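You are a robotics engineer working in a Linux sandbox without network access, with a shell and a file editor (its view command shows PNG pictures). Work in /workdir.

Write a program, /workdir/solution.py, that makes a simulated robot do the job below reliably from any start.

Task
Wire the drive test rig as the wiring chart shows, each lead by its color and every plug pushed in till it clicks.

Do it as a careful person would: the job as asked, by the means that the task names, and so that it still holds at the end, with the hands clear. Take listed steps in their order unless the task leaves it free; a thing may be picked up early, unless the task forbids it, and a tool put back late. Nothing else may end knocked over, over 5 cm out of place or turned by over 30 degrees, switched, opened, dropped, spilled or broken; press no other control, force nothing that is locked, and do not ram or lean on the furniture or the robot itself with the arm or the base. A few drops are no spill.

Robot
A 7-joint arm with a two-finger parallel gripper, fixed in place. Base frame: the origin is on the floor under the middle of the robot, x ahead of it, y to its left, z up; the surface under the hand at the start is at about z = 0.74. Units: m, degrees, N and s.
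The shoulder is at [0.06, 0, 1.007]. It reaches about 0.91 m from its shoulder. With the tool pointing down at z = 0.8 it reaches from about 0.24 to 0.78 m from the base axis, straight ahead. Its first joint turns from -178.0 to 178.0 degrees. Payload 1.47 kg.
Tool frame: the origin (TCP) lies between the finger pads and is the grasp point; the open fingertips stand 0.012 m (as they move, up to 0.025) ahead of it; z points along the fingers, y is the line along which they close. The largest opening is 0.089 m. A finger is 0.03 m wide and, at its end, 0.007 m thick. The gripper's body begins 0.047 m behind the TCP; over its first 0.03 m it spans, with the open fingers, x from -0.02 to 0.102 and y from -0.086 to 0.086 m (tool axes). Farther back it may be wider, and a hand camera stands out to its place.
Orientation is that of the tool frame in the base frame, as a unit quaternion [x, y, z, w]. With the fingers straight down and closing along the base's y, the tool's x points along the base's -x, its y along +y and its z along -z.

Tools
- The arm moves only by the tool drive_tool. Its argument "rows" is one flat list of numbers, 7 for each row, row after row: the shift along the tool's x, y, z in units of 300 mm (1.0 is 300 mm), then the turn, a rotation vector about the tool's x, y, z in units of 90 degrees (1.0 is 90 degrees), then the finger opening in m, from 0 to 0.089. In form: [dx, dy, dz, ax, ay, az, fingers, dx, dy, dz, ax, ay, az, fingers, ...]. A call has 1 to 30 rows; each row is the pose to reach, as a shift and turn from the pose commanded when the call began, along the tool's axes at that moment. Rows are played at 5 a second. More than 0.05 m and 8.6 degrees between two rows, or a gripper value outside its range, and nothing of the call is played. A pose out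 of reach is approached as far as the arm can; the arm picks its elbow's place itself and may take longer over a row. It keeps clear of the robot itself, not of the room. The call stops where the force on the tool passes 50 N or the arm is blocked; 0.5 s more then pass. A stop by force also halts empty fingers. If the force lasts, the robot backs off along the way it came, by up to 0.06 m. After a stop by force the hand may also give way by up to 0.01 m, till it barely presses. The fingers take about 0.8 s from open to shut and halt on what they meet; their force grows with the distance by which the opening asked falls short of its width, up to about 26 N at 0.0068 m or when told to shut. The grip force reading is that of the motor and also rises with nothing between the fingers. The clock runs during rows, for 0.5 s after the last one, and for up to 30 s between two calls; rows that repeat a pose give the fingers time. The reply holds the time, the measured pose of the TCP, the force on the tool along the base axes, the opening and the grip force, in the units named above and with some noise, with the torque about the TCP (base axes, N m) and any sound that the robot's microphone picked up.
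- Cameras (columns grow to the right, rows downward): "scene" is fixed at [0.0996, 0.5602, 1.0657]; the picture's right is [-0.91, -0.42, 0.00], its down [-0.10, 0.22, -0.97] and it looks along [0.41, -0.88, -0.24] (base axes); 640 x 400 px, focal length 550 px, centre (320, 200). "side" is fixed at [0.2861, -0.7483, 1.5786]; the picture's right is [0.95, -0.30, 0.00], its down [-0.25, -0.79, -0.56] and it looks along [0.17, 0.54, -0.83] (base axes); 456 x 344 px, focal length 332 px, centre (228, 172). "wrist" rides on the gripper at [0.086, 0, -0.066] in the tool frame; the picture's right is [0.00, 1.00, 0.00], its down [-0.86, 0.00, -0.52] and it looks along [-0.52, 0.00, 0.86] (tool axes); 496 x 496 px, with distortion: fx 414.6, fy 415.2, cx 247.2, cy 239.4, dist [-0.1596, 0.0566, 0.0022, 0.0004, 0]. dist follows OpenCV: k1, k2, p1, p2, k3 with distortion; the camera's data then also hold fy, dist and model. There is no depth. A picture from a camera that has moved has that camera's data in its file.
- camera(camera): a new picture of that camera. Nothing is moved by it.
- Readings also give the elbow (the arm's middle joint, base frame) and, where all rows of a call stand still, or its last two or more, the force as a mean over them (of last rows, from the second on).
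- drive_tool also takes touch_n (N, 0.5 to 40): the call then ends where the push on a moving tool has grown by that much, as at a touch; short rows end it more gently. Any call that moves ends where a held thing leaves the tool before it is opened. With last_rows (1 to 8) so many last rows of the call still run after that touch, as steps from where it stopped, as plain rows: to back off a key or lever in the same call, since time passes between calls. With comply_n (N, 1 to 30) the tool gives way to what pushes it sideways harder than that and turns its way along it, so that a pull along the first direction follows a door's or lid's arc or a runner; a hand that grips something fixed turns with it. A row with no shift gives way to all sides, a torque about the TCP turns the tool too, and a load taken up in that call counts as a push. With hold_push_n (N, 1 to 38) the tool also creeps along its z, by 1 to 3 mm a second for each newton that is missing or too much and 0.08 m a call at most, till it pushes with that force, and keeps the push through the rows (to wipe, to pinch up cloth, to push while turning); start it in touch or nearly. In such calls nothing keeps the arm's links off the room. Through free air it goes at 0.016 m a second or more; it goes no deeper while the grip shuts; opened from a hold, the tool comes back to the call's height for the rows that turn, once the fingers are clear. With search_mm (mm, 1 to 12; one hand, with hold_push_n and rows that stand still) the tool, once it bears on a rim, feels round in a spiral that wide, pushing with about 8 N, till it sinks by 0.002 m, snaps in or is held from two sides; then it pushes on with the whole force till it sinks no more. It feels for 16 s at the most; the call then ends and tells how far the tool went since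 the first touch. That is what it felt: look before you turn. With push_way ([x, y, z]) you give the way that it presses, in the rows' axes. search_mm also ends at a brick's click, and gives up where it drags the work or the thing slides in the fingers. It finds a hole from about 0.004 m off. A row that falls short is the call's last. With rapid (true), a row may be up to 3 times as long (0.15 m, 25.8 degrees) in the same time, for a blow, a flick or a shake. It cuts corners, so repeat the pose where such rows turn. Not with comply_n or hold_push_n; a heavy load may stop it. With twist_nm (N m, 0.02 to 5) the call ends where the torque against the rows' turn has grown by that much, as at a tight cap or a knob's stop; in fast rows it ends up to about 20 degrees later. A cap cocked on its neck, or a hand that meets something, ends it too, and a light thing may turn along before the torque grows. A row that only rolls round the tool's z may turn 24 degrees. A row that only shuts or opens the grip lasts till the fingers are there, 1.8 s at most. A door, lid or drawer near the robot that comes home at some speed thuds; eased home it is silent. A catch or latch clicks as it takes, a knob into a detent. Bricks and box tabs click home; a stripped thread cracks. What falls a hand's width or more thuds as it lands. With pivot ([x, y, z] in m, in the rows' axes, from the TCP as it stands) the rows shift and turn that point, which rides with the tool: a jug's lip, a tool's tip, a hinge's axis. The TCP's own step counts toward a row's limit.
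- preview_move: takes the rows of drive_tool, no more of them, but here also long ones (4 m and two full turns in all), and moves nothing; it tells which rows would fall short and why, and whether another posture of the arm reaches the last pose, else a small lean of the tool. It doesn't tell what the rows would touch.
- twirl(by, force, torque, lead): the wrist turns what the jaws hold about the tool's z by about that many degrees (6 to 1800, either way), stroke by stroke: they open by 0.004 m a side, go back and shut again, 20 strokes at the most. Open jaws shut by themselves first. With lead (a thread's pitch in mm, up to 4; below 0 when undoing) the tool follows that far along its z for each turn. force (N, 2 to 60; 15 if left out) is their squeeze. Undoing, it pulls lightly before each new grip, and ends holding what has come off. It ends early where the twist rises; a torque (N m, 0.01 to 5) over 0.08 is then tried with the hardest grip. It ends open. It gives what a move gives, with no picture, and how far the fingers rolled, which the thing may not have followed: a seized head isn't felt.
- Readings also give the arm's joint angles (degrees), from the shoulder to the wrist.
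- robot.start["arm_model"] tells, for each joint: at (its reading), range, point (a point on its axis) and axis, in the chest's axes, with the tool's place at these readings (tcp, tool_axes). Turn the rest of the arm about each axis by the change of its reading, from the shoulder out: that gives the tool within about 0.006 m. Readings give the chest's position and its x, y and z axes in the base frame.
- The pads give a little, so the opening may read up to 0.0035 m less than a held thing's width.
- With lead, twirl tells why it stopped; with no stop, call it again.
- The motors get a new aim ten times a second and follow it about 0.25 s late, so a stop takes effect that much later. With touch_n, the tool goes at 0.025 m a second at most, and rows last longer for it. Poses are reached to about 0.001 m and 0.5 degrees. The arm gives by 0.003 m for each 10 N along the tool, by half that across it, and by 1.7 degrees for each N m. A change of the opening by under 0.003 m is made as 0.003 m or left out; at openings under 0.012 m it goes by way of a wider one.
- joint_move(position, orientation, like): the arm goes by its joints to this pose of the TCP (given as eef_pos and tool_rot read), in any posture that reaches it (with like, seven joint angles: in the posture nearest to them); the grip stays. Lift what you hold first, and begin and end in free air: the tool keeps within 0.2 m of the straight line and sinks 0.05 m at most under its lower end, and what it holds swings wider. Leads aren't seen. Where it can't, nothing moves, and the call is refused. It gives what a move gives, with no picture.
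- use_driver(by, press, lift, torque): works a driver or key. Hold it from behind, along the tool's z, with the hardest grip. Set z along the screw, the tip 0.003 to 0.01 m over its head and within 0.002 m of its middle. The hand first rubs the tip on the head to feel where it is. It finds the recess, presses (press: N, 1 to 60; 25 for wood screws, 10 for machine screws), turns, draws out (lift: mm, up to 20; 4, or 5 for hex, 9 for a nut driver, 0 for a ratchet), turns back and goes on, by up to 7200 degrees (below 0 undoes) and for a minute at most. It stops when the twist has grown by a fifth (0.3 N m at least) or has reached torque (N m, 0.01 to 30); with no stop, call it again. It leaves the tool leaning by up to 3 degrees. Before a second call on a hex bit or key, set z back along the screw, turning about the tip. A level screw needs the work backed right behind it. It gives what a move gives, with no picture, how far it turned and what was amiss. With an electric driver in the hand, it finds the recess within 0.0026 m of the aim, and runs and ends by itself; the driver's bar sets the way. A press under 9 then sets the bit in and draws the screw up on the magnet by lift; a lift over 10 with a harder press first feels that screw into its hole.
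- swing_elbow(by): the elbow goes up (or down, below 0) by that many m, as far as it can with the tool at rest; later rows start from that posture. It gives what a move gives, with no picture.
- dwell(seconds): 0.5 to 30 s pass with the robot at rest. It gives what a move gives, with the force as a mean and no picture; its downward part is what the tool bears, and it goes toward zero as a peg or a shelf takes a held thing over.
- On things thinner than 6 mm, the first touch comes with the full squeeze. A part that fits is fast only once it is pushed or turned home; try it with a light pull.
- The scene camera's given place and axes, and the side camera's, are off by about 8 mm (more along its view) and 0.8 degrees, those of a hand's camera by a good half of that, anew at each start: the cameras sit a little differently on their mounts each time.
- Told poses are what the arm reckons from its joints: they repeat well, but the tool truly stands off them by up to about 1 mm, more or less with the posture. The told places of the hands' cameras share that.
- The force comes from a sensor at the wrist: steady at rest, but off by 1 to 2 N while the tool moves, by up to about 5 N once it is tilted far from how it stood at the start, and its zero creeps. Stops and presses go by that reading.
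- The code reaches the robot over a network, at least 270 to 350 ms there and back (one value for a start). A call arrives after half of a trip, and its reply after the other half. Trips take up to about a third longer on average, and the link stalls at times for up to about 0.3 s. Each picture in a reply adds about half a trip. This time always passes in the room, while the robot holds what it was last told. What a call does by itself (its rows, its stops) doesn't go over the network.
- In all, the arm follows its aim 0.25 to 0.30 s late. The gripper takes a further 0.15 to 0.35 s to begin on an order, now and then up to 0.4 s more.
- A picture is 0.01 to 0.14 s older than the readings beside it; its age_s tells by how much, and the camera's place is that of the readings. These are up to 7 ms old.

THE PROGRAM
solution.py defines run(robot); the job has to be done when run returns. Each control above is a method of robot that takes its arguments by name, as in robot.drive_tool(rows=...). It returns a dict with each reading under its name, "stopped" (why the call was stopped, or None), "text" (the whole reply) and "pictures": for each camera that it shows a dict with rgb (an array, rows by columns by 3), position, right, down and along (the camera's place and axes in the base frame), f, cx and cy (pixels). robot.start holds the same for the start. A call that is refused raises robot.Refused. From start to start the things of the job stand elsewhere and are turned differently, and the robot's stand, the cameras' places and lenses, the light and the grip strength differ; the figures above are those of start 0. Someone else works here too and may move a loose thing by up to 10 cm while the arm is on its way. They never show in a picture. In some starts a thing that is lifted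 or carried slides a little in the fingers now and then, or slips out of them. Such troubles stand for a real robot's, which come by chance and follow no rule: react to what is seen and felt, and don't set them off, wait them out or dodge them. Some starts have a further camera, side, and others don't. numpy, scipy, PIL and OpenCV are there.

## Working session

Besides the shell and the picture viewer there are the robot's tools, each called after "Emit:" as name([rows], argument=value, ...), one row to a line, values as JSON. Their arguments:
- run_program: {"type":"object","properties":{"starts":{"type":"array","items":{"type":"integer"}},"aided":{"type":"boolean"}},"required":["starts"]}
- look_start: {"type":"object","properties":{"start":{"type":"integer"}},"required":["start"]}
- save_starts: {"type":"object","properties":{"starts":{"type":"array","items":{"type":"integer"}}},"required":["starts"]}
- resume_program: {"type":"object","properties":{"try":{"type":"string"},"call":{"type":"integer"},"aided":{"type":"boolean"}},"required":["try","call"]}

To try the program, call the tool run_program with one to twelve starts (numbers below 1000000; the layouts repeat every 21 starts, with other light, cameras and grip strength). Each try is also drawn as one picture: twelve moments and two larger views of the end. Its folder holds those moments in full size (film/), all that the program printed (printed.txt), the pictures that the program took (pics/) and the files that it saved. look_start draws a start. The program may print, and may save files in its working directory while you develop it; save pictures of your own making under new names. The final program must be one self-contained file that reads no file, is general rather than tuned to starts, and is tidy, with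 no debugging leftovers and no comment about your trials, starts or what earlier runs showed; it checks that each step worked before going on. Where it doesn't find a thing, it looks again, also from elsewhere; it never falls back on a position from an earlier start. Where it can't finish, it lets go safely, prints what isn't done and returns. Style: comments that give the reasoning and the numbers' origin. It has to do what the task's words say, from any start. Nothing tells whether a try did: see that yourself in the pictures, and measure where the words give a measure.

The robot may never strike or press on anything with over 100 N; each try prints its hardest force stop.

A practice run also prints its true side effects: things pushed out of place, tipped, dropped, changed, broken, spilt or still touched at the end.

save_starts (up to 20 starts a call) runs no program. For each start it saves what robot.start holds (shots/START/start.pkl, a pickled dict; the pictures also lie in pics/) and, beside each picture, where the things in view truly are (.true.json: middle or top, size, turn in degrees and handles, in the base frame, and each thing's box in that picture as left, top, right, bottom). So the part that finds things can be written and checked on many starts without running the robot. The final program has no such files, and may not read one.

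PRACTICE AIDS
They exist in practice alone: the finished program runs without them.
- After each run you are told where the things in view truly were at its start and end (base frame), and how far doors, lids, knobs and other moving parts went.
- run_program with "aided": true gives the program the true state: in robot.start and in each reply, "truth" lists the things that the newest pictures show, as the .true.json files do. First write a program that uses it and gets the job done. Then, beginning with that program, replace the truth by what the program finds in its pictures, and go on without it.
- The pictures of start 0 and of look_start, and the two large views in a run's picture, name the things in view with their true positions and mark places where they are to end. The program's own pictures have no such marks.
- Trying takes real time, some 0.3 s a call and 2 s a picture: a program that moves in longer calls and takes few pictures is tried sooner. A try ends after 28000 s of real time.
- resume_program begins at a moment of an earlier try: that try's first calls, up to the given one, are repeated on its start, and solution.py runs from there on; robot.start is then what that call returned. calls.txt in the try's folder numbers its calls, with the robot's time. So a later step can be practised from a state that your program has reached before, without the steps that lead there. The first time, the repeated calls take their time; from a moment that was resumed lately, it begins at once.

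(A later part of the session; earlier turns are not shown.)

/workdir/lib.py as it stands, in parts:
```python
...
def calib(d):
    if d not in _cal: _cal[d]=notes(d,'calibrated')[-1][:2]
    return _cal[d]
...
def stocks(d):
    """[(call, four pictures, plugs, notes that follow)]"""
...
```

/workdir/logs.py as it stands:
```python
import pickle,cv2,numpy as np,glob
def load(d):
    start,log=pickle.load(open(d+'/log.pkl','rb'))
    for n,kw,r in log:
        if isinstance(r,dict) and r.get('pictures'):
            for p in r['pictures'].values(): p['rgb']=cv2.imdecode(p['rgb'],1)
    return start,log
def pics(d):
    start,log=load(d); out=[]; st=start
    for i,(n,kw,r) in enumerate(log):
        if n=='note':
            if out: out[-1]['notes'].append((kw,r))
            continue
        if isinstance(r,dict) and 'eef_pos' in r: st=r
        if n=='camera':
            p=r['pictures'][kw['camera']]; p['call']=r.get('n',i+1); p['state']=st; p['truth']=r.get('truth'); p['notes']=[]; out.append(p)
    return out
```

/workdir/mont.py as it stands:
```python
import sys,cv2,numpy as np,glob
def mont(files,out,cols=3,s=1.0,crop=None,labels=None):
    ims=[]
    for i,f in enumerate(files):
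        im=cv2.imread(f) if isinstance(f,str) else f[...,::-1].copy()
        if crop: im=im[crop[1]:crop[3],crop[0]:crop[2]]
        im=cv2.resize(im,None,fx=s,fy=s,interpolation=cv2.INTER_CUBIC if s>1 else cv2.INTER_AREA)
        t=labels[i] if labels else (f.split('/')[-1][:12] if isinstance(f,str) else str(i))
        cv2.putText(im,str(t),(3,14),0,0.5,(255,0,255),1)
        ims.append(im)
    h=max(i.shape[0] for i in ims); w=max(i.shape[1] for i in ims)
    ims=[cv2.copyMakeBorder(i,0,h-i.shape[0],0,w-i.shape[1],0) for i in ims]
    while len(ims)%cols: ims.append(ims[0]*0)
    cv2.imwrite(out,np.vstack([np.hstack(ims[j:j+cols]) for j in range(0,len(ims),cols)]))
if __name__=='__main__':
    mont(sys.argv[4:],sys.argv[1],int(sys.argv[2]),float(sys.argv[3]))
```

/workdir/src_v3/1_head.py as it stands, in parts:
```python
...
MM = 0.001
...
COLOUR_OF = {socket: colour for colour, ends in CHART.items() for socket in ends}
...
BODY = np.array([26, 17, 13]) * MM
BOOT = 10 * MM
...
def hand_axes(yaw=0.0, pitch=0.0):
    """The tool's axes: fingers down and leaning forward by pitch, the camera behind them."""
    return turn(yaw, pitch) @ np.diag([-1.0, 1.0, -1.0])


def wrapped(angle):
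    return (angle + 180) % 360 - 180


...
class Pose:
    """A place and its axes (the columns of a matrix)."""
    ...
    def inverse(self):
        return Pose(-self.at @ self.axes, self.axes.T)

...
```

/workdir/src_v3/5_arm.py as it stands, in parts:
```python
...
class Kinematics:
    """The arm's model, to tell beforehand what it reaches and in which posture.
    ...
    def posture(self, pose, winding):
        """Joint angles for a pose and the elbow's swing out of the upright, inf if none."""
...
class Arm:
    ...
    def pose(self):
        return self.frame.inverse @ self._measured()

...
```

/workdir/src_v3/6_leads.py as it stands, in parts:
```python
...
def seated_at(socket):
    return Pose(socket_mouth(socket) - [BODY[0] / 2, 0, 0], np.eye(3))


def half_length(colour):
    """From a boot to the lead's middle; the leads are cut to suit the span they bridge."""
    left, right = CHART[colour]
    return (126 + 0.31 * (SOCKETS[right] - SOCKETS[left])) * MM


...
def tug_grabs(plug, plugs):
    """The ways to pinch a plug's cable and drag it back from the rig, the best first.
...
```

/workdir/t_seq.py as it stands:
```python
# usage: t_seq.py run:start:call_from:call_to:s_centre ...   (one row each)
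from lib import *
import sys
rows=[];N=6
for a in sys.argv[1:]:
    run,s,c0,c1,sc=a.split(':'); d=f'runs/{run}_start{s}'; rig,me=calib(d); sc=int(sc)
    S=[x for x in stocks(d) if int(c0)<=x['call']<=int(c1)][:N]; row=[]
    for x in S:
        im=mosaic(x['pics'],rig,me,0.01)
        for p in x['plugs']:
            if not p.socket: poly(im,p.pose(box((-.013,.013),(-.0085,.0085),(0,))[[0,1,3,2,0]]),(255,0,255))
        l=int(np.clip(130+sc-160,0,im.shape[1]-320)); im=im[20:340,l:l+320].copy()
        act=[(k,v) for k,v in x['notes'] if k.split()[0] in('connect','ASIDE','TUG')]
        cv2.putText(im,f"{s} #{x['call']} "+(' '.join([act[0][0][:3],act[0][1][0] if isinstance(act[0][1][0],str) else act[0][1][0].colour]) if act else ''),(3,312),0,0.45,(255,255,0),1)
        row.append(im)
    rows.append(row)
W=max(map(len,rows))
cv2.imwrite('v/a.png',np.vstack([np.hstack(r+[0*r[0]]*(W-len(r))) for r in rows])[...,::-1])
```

View /workdir/v/a.png

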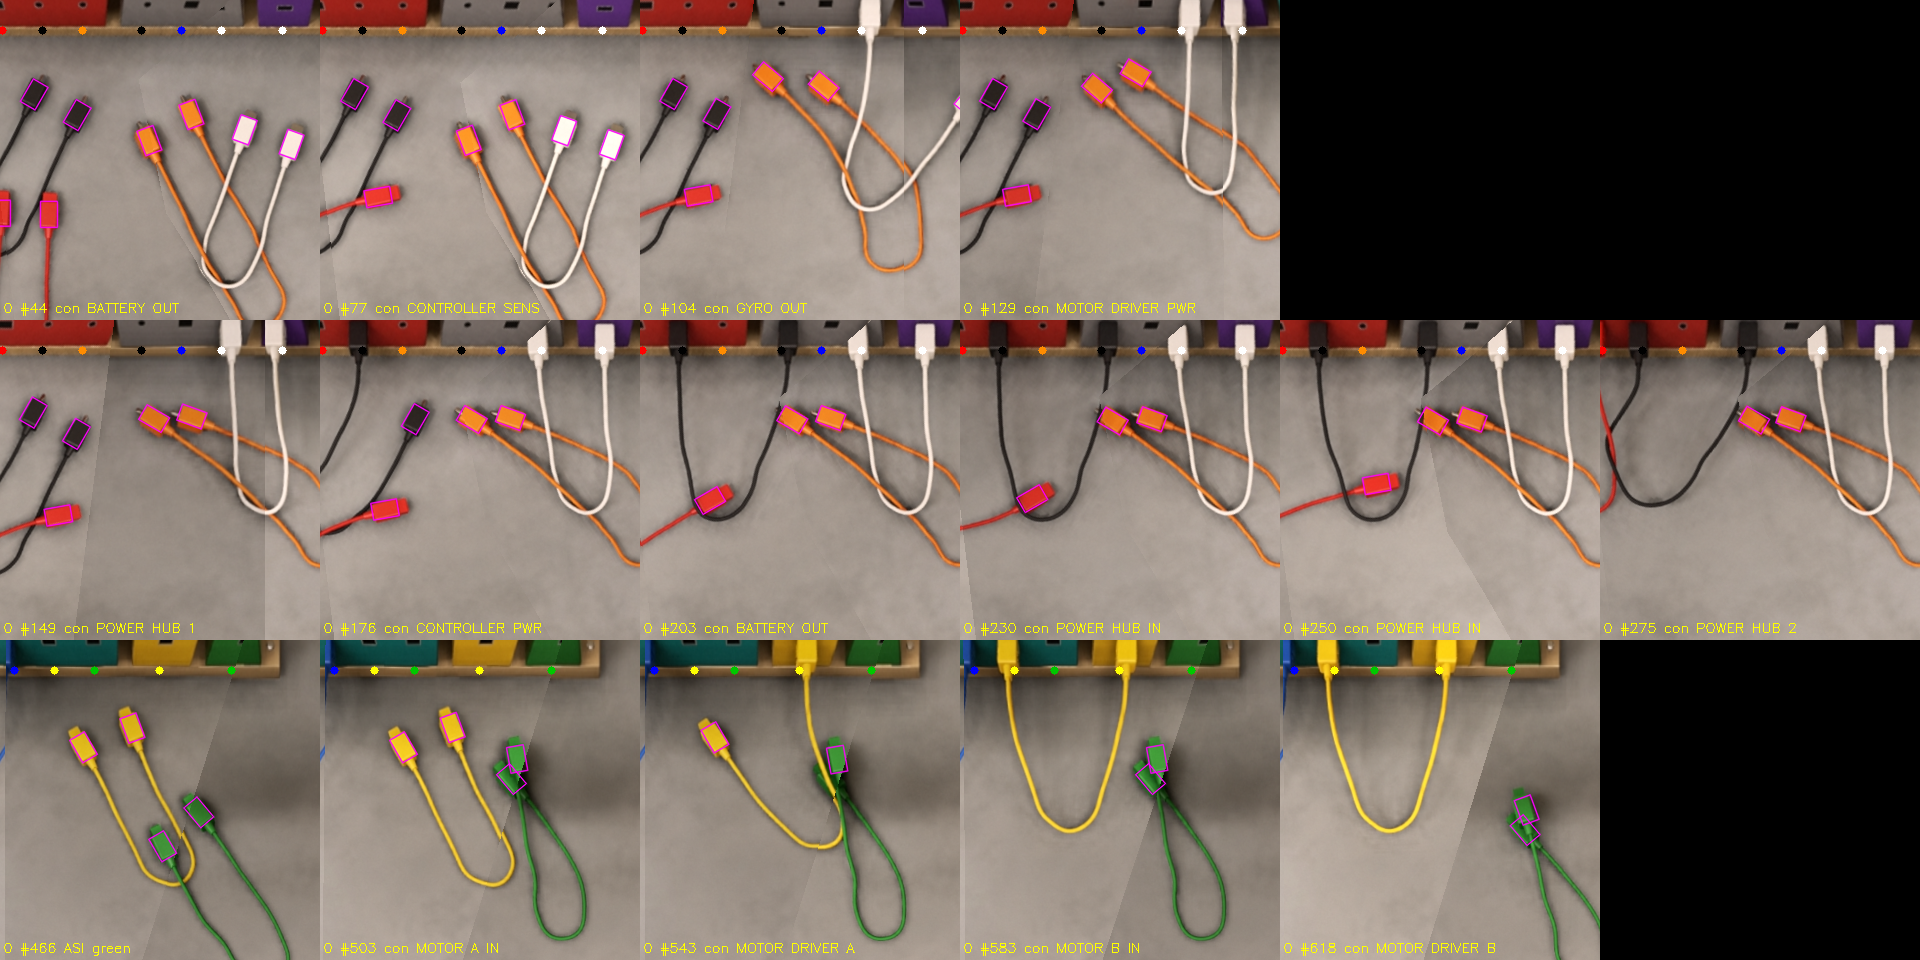

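```bash
cd /workdir && grep -n -A22 "^connect MOTOR DRIVER B" runs/016_start0/log.txt | sed -n 1,24p | cut -c1-220; cat > t1.py <<'E'
from lib import *
x=stocks('runs/016_start0')[-1]
for plug in x['plugs']:
    if not plug.socket:
        T=tug_grabs(plug,x['plugs']); print(len(T),[(round(float(g.cost),1),(g.tool.at/MM).round().tolist(),round(g.tool.yaw),(g.drag/MM).round().tolist()) for g in T[:12]])
rig=x['cal'][0]; print(rig.at,rig.yaw, rig([-0.2,-0.7,0]))
E
python3 t1.py
```

```text
827:connect MOTOR DRIVER B green<[-159.6 -684.6    6.5] y40.0 p0.0 r0.0>0.66
828-swings {1: inf, -1: inf} 1 True
829-swings {1: inf, -1: inf} 1 True
830-swings {1: inf, -1: inf} 1 True
831-swings {1: inf, -1: inf} 1 True
832-swings {1: inf, -1: inf} 1 True
833-swings {1: inf, -1: inf} 1 True
834-swings {1: inf, -1: inf} 1 True
835-swings {1: inf, -1: inf} 1 True
836-swings {1: inf, -1: inf} 1 True
837-swings {1: inf, -1: inf} 1 True
838-swings {1: inf, -1: inf} 1 True
839-swings {1: inf, -1: inf} 1 True
840-TROUBLE there was no room to pinch the cable
841-      #619 drive t=1180.8 p=[0.3336, -0.6176, 0.9733] F=[0.16, 0.44, -0.2] gap=0.0255 q=[-56, 50, -25, 46, 18, 88, 107]  
842-      #620 drive t=1182.0 p=[0.3307, -0.6174, 0.9741] F=[0.5, 0.3, -0.1] gap=0.0255 q=[-55, 49, -25, 47, 18, 87, 107]  
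843-      #621 preview_move every row is in reach
844-      #622 drive t=1185.0 p=[0.2997, -0.557, 1.034] F=[0.4, 0.3, 0.7] gap=0.0888 q=[-48, 30, -28, 69, 14, 85, 106]  
845-      #623 camera 
846-      #624 preview_move every row is in reach
847-      #625 drive t=1188.6 p=[0.3524, -0.337, 1.0458] F=[0.2, 0.7, 0.2] gap=0.0888 q=[-22, -1, -23, 104, -7, 84, 136]  
848-      #626 camera 
849-      #627 preview_move every row is in reach
--
42 [(2.7, [-231.0, -747.0, 29.0], 37, [-45.0, 60.0, 0.0]), (2.7, [-222.0, -739.0, 29.0], 39, [-45.0, 60.0, 0.0]), (2.7, [-191.0, -713.0, 26.0], 41, [-45.0, 60.0, 0.0]), (2.7, [-241.0, -754.0, 29.0], 33, [-45.0, 60.0, 0.0]), (2.7, [-200.0, -721.0, 26.0], 41, [-45.0, 60.0, 0.0]), (2.8, [-191.0, -713.0, 26.0], 41, [-70.0, 60.0, 0.0]), (2.8, [-252.0, -759.0, 29.0], 28, [-45.0, 60.0, 0.0]), (2.8, [-231.0, -747.0, 29.0], 37, [-70.0, 60.0, 0.0]), (2.8, [-222.0, -739.0, 29.0], 39, [-70.0, 60.0, 0.0]), (2.8, [-209.0, -729.0, 26.0], 41, [-45.0, 60.0, 0.0]), (2.8, [-241.0, -754.0, 29.0], 33, [-70.0, 60.0, 0.0]), (2.8, [-191.0, -713.0, 26.0], 41, [-70.0, 45.0, 0.0])]
54 [(1.6, [-207.0, -727.0, 29.0], 39, [-45.0, 30.0, 0.0]), (1.7, [-216.0, -735.0, 29.0], 40, [-45.0, 30.0, 0.0]), (1.7, [-207.0, -727.0, 29.0], 39, [-45.0, 45.0, 0.0]), (1.7, [-235.0, -749.0, 29.0], 35, [-45.0, 30.0, 0.0]), (1.7, [-225.0, -742.0, 29.0], 38, [-45.0, 30.0, 0.0]), (1.7, [-207.0, -727.0, 29.0], 39, [-45.0, 15.0, 0.0]), (1.7, [-216.0, -735.0, 29.0], 40, [-45.0, 45.0, 0.0]), (1.7, [-245.0, -755.0, 29.0], 31, [-45.0, 30.0, 0.0]), (1.7, [-216.0, -735.0, 29.0], 40, [-45.0, 15.0, 0.0]), (1.7, [-235.0, -749.0, 29.0], 35, [-45.0, 45.0, 0.0]), (1.7, [-225.0, -742.0, 29.0], 38, [-45.0, 45.0, 0.0]), (1.8, [-235.0, -749.0, 29.0], 35, [-45.0, 15.0, 0.0])]
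[0.56  0.103 0.74 ] -0.17594462905256922 [ 0.358 -0.597  0.74 ]
```

```bash
cd /workdir && cat > t1.py <<'E'
from lib import *
start,log=load('runs/016_start0')
K=Kinematics(start); print(K.points,K.limits)
for az in (-65,0):
  for yaw in (0,40,-40):
    for lean in (0,12,-12):
      r=0.6
      while min(K.posture(Pose(np.r_[K.shoulder[:2]+r*np.array([np.cos(np.radians(az)),np.sin(np.radians(az))]),0.766],hand_axes(yaw,lean)),w)[1] for w in (1,-1))<np.inf: r+=0.005
      print(az,yaw,lean,round(r,3))
for d in sorted(glob.glob('runs/01[01]*')):
    rig,me=calib(d); start,log=load(d); K=Kinematics(start)
    print(d[8:],(rig.inverse(K.shoulder)/MM).round(),round(rig.yaw,1), 'last socket dist',np.linalg.norm((rig([-0.016,-0.671,0])-K.shoulder)[:2]).round(3))
E
python3 t1.py
```

```text
[[ 0.06   0.     1.007]
 [ 0.06   0.     1.007]
 [ 0.072 -0.161  1.252]
 [ 0.115 -0.134  1.267]
 [ 0.387  0.085  1.29 ]
 [ 0.387  0.085  1.29 ]
 [ 0.442  0.139  1.193]] [[-171.  171.]
 [-112.  114.]
 [-171.  171.]
 [  45.  177.]
 [-171.  171.]
 [ -91.  174.]
 [-171.  171.]]
-65 0 0 0.72
-65 0 12 0.74
-65 0 -12 0.695
-65 40 0 0.72
-65 40 12 0.7
-65 40 -12 0.73
-65 -40 0 0.72
-65 -40 12 0.76
-65 -40 -12 0.67
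0 0 0 0.715
0 0 12 0.765
0 0 -12 0.665
0 40 0 0.715
0 40 12 0.755
0 40 -12 0.675
0 -40 0 0.715
0 -40 12 0.755
0 -40 -12 0.675
_start1 [-600. -403.  268.] 0.2 last socket dist 0.642
_start10 [-600. -402.  267.] 0.2 last socket dist 0.643
_start13 [-618. -410.  267.] -44.9 last socket dist 0.656
_start14 [-549. -552.  265.] -0.0 last socket dist 0.546
_start15 [-549. -554.  268.] -0.0 last socket dist 0.546
_start16 [-499. -552.  268.] 0.1 last socket dist 0.497
_start17 [-566. -410.  267.] -45.0 last socket dist 0.609
_start2 [-550. -453.  267.] -0.1 last socket dist 0.577
_start3 [-499. -502.  267.] 0.1 last socket dist 0.512
_start6 [-617. -412.  267.] -45.1 last socket dist 0.654
_start7 [-599. -405.  267.] -0.1 last socket dist 0.641
_start9 [-500. -402.  265.] -0.2 last socket dist 0.554
_start0 [-500. -104.  267.] -0.3 last socket dist 0.745
_start11 [-551. -451.  266.] 0.1 last socket dist 0.578
_start12 [-500. -403.  268.] 0.0 last socket dist 0.553
_start18 [-501. -304.  266.] -0.1 last socket dist 0.608
_start19 [-549. -504.  267.] -0.0 last socket dist 0.559
_start20 [-617. -461.  268.] -45.1 last socket dist 0.637
_start4 [-617. -412.  268.] -45.1 last socket dist 0.654
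_start5 [-550. -556.  267.] -0.2 last socket dist 0.546
_start8 [-549. -502.  267.] 0.2 last socket dist 0.559
```

```bash
cd /workdir && cat > t_tug.py <<'E'
from lib import *
import sys
rows=[]
for d in sorted(sum([glob.glob(f'runs/{a}*') for a in sys.argv[1:]],[])):
    S=stocks(d)
    for a,b in zip(S,S[1:]):
        for k,v in a['notes']:
            if k=='TUG':
                p,tool,cost,slide,drag=v[:5]
                C=[q for q in b['plugs'] if q.colour==p.colour and not q.socket]
                if not C: print(d,'lost'); continue
                q=min(C,key=lambda q:np.linalg.norm(q.pose.at-p.pose.at-drag*MM*0.7))
                ok=[v for k,v in a['notes'] if k=='tugged']
                print(d[5:],a['call'],p.colour,(p.pose.at[:2]/MM).round(),round(p.pose.yaw),'pinch at',round(np.linalg.norm((tool.at-p.pose.at)[:2])/MM),'drag',drag[:2].round(),'moved',((q.pose.at-p.pose.at)[:2]/MM).round(),'yaw',round(q.pose.yaw),ok,'seated mate' if len(C)==1 else '')
E
python3 t_tug.py 013 014 015 016
```

```text
Traceback (most recent call last):
  File "/workdir/t_tug.py", line 5, in <module>
    S=stocks(d)
  File "/workdir/lib.py", line 81, in stocks
    start,log=load(d); out=[]; st=start; P=[]; n=0
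              ~~~~^^^
  File "/workdir/logs.py", line 3, in load
    start,log=pickle.load(open(d+'/log.pkl','rb'))
                          ~~~~^^^^^^^^^^^^^^^^^^^
FileNotFoundError: [Errno 2] No such file or directory: 'runs/014_start9/log.pkl'
```

```bash
cd /workdir && python3 t_seq.py 016:5:370:450:600 016:9:240:300:350 016:9:310:440:580 016:12:100:230:350 016:12:280:420:160
```

```text
(no output)
```

View /workdir/v/a.png

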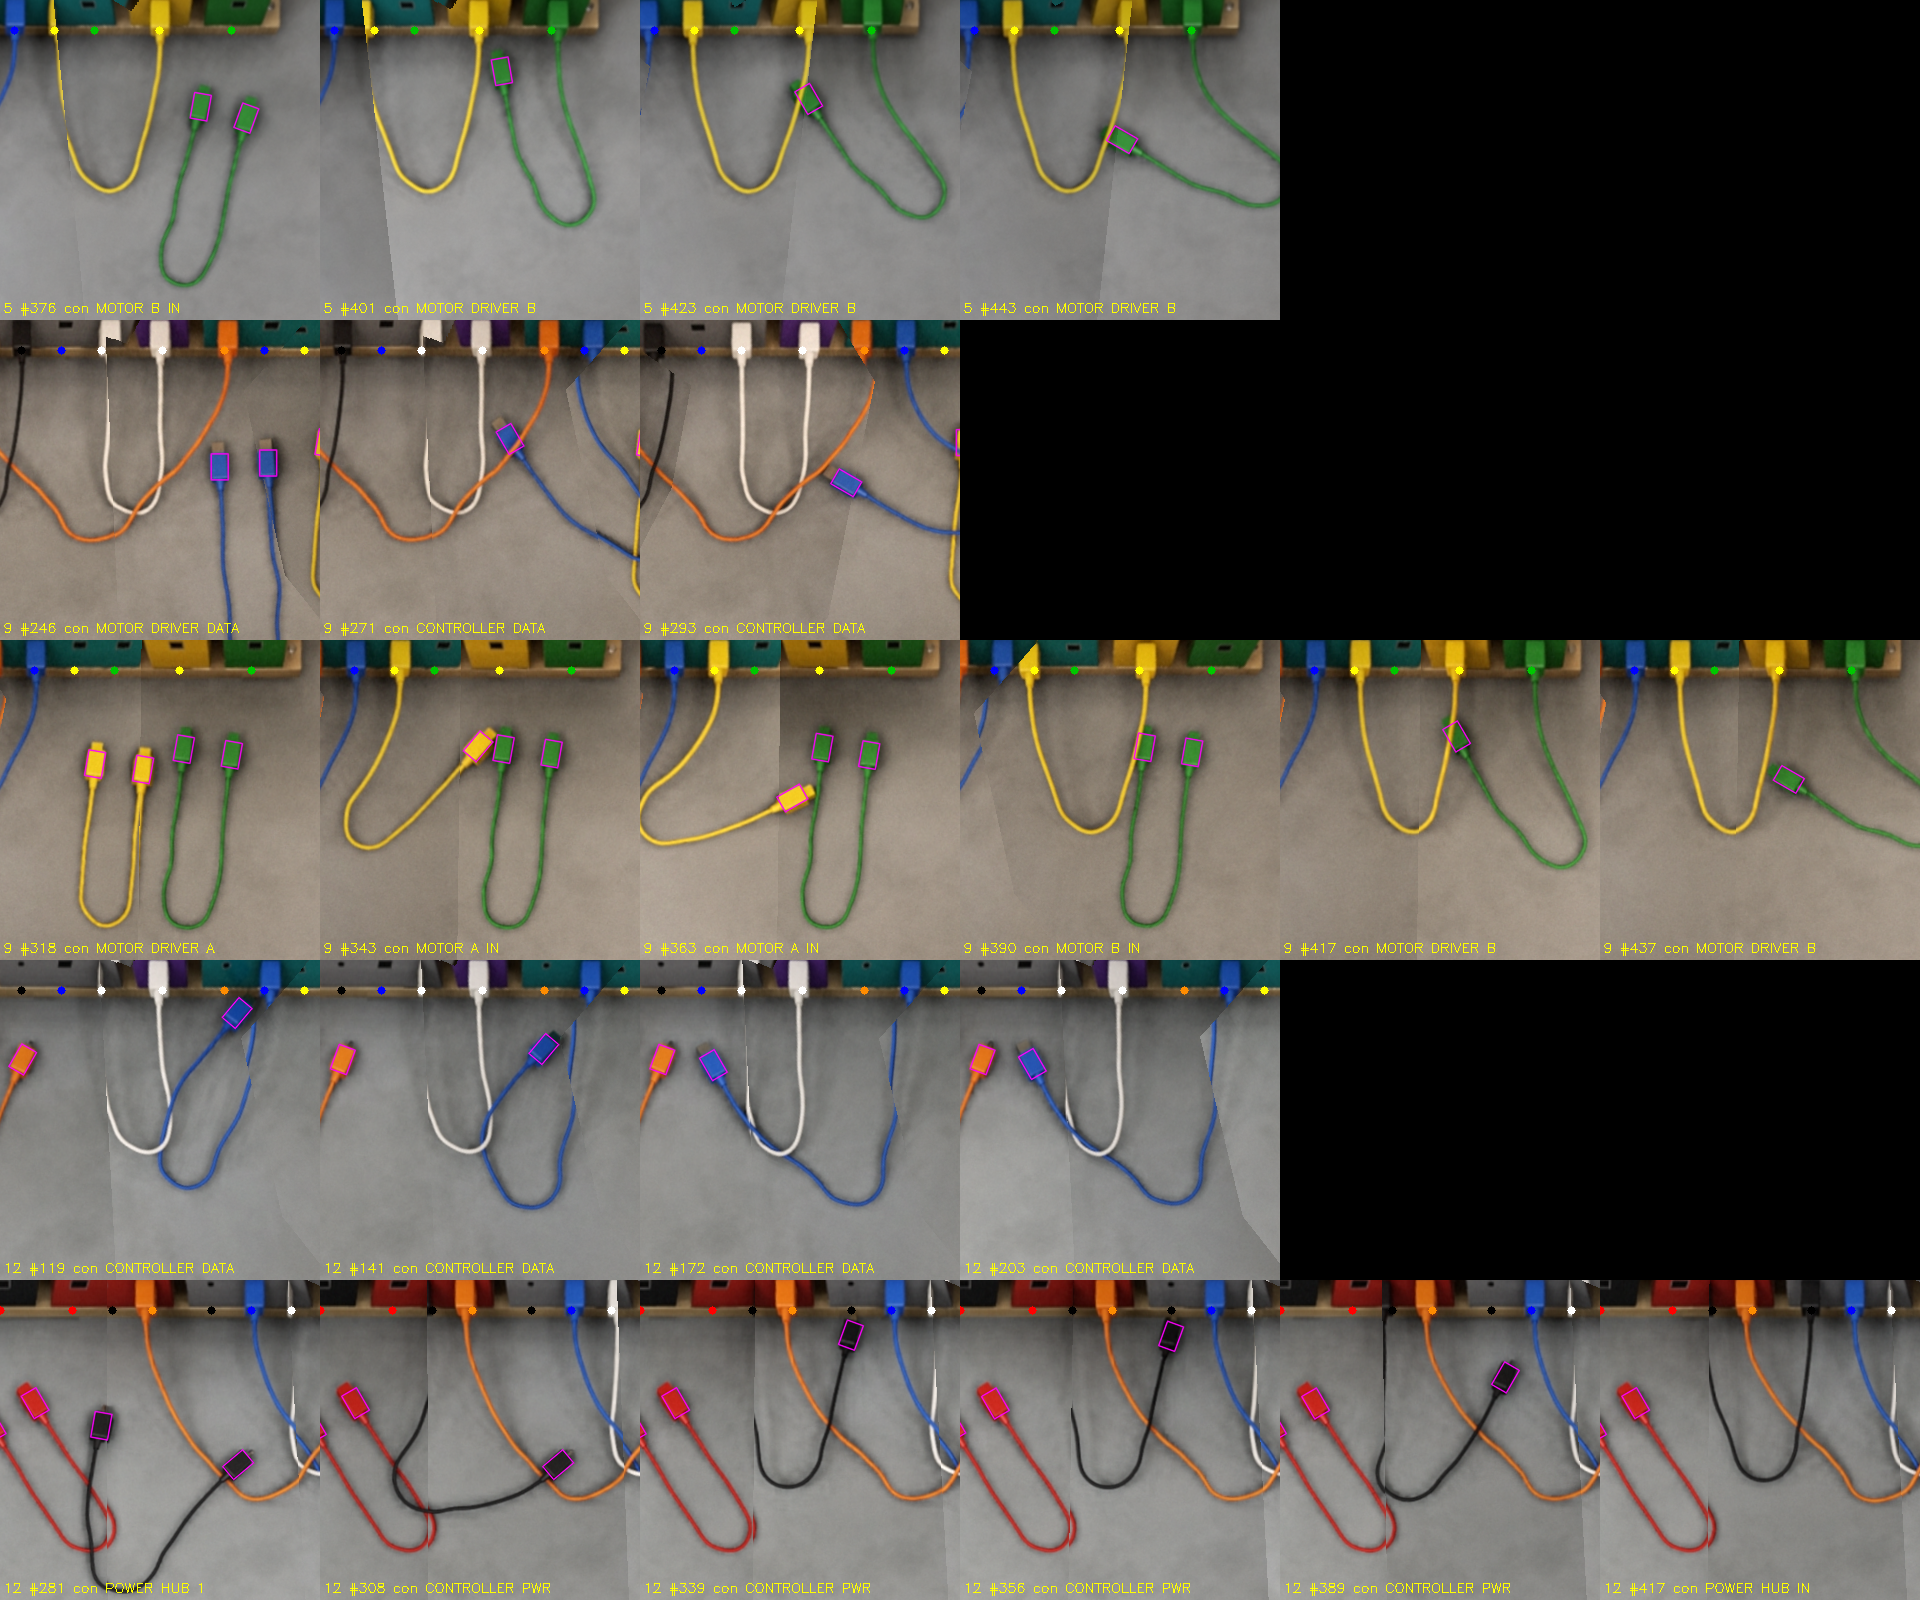

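```bash
cd /workdir && cat t_mate.py | head -30; cat > t1.py <<'E'
from lib import *
D=pickle.load(open('v/mate.pkl','rb'))
def pred(p,socket,A,B):
    colour=COLOUR_OF[socket]; L=half_length(colour)
    boot=seated_at(socket)([-BODY[0]/2-BOOT,0,0])[:2]
    M=(A[2][-1][:2]+B[2][-1][:2])/2
    ch=(M-boot)*[1,p[0]]; Mn=boot+ch/np.linalg.norm(ch)*L*p[1]
    r0=np.linalg.norm(B[0][:2]-M)
    v=B[0][:2]-Mn; r=np.linalg.norm(v); u=v/r
    rn=r+(r0*p[2]-r)*(p[3] if r<r0*p[2] else p[4])
    Bn=Mn+u*rn; Bn[0]=min(Bn[0],-0.02)
    side=np.sign(Bn[1]-boot[1])
    return Bn, np.degrees(np.arctan2(u[1],u[0]))+p[5]*side
def res(p):
    out=[]
    for run,socket,(A,B,C) in D:
        Bn,y=pred(p,socket,A,B); out.append(np.r_[(Bn-C[0][:2])/MM,wrapped(y-C[1])/2])
    return np.array(out)
f=least_squares(lambda p:res(p).ravel(),[0.5,0.9,1,1,1,0],loss='soft_l1',f_scale=8)
print(f.x); R=res(f.x); print(np.sqrt((R**2).mean(0)),np.median(abs(R),0))
R0=np.array([np.r_[(B[0]-C[0])[:2]/MM,wrapped(B[1]-C[1])/2] for _,_,(A,B,C) in D]); print(np.sqrt((R0**2).mean(0)),np.median(abs(R0),0))
for (run,s,(A,B,C)),r in zip(D,R):
    if C[0][0]>-0.045 or C[0][0]+r[0]*MM>-0.045: print(run,s,(B[0][:2]/MM).round(),(C[0][:2]/MM).round(),round(C[1]),r.round())
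E
python3 t1.py
```

```text
from lib import *
import os,sys
D=[]
for d in sorted(glob.glob('runs/012*')+glob.glob('runs/016*')):
    N=[(k,unplain(r)) for n,k,r in pickle.load(open(d+'/log.pkl','rb'))[1] if n=='note']
    prev=None
    for k,r in N:
        if k=='stock':
            cur=r[0]
            if prev and act:
                sock,pl=act; c=pl.colour
                L=[p for p in prev if p.colour==c and not p.socket]; M=[p for p in cur if p.colour==c and not p.socket]
                if len(L)==2 and len(M)==1 and any(p.socket==sock for p in cur):
                    L.sort(key=lambda p:np.linalg.norm(p.pose.at-pl.pose.at))
                    D.append((d[5:],sock,[(p.pose.at,p.pose.yaw,p.cable) for p in L+M]))
            prev=cur; act=None
        if k=='connect': act=r
pickle.dump(D,open('v/mate.pkl','wb')); print(len(D))
ims=[]
for d,sock,(a,b,c) in D[::2][:40]:
    im=np.full((430,930,3),255,np.uint8)
    for (at,yaw,cab),col in ((a,(160,160,160)),(b,(0,0,255)),(c,(255,0,0))):
        poly(im,cab,col,2); poly(im,lying_at(at,yaw)(box((-.013,.013),(-.0085,.0085),(0,))[[0,1,3,2,0]]),col,2)
    st=strand(sock,c[2][-1]); poly(im,st.cable,(0,160,0),2); poly(im,np.array([[0,.13,0],[0,-.8,0]]),(0,0,0))
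    l=int(np.clip(130-(b[0][1]+socket_mouth(sock)[1])/2/MM-150,0,630)); im=im[40:370,l:l+300].copy(); cv2.putText(im,d+' '+COLOUR_OF[sock],(3,320),0,0.5,(0,0,0)); ims.append(cv2.resize(im,None,fx=.8,fy=.8,interpolation=cv2.INTER_AREA))
ims+=[0*ims[0]]*(-len(ims)%8)
cv2.imwrite('v/a.png',np.vstack([np.hstack(ims[i:i+8]) for i in range(0,len(ims),8)])[...,::-1])
[     0.523      0.994 -59562.649     -0.154     -0.        -2.411]
[21.239 17.258  5.643] [10.116 11.735  3.879]
[26.729 19.496 15.615] [10.5    8.994 10.   ]
012_start1 BATTERY OUT [-64. -28.] [-34. -44.] -10 [-17.  11.  -5.]
012_start1 MOTOR DRIVER B [ -45. -731.] [ -44. -719.] -40 [ 11. -22.   2.]
012_start12 GYRO OUT [-127. -310.] [ -34. -275.] 10 [-84. -26.  16.]
012_start12 MOTOR DRIVER DATA [ -27. -424.] [ -24. -424.] -40 [ 4. -4. 12.]
012_start3 POWER HUB 2 [ -52. -197.] [ -52. -197.] 0 [17. -4. -5.]
012_start4 MOTOR A IN [ -48. -489.] [ -46. -491.] 30 [10.  9. -1.]
012_start5 POWER HUB 2 [ -48. -196.] [ -46. -196.] 10 [17. -2. -7.]
012_start5 CONTROLLER PWR [-52. -46.] [-61. -73.] 40 [20. 36. -1.]
012_start5 MOTOR B IN [ -76. -640.] [ -41. -622.] 10 [-20. -16.  -4.]
012_start9 GYRO OUT [ -61. -322.] [ -29. -317.] 0 [-19.  -4.   2.]
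016_start12 GYRO OUT [-128. -311.] [ -31. -276.] 10 [-87. -26.  16.]
016_start12 MOTOR DRIVER DATA [ -28. -425.] [ -22. -427.] -40 [ 2. -2. 12.]
016_start5 POWER HUB 2 [ -48. -195.] [ -46. -196.] 10 [17. -1. -7.]
016_start5 CONTROLLER PWR [-52. -45.] [-60. -71.] 40 [19. 34. -1.]
016_start5 MOTOR B IN [ -76. -640.] [ -41. -621.] 10 [-21. -18.  -4.]
016_start9 GYRO OUT [ -59. -324.] [ -28. -318.] 0 [-19.  -5.   1.]
```

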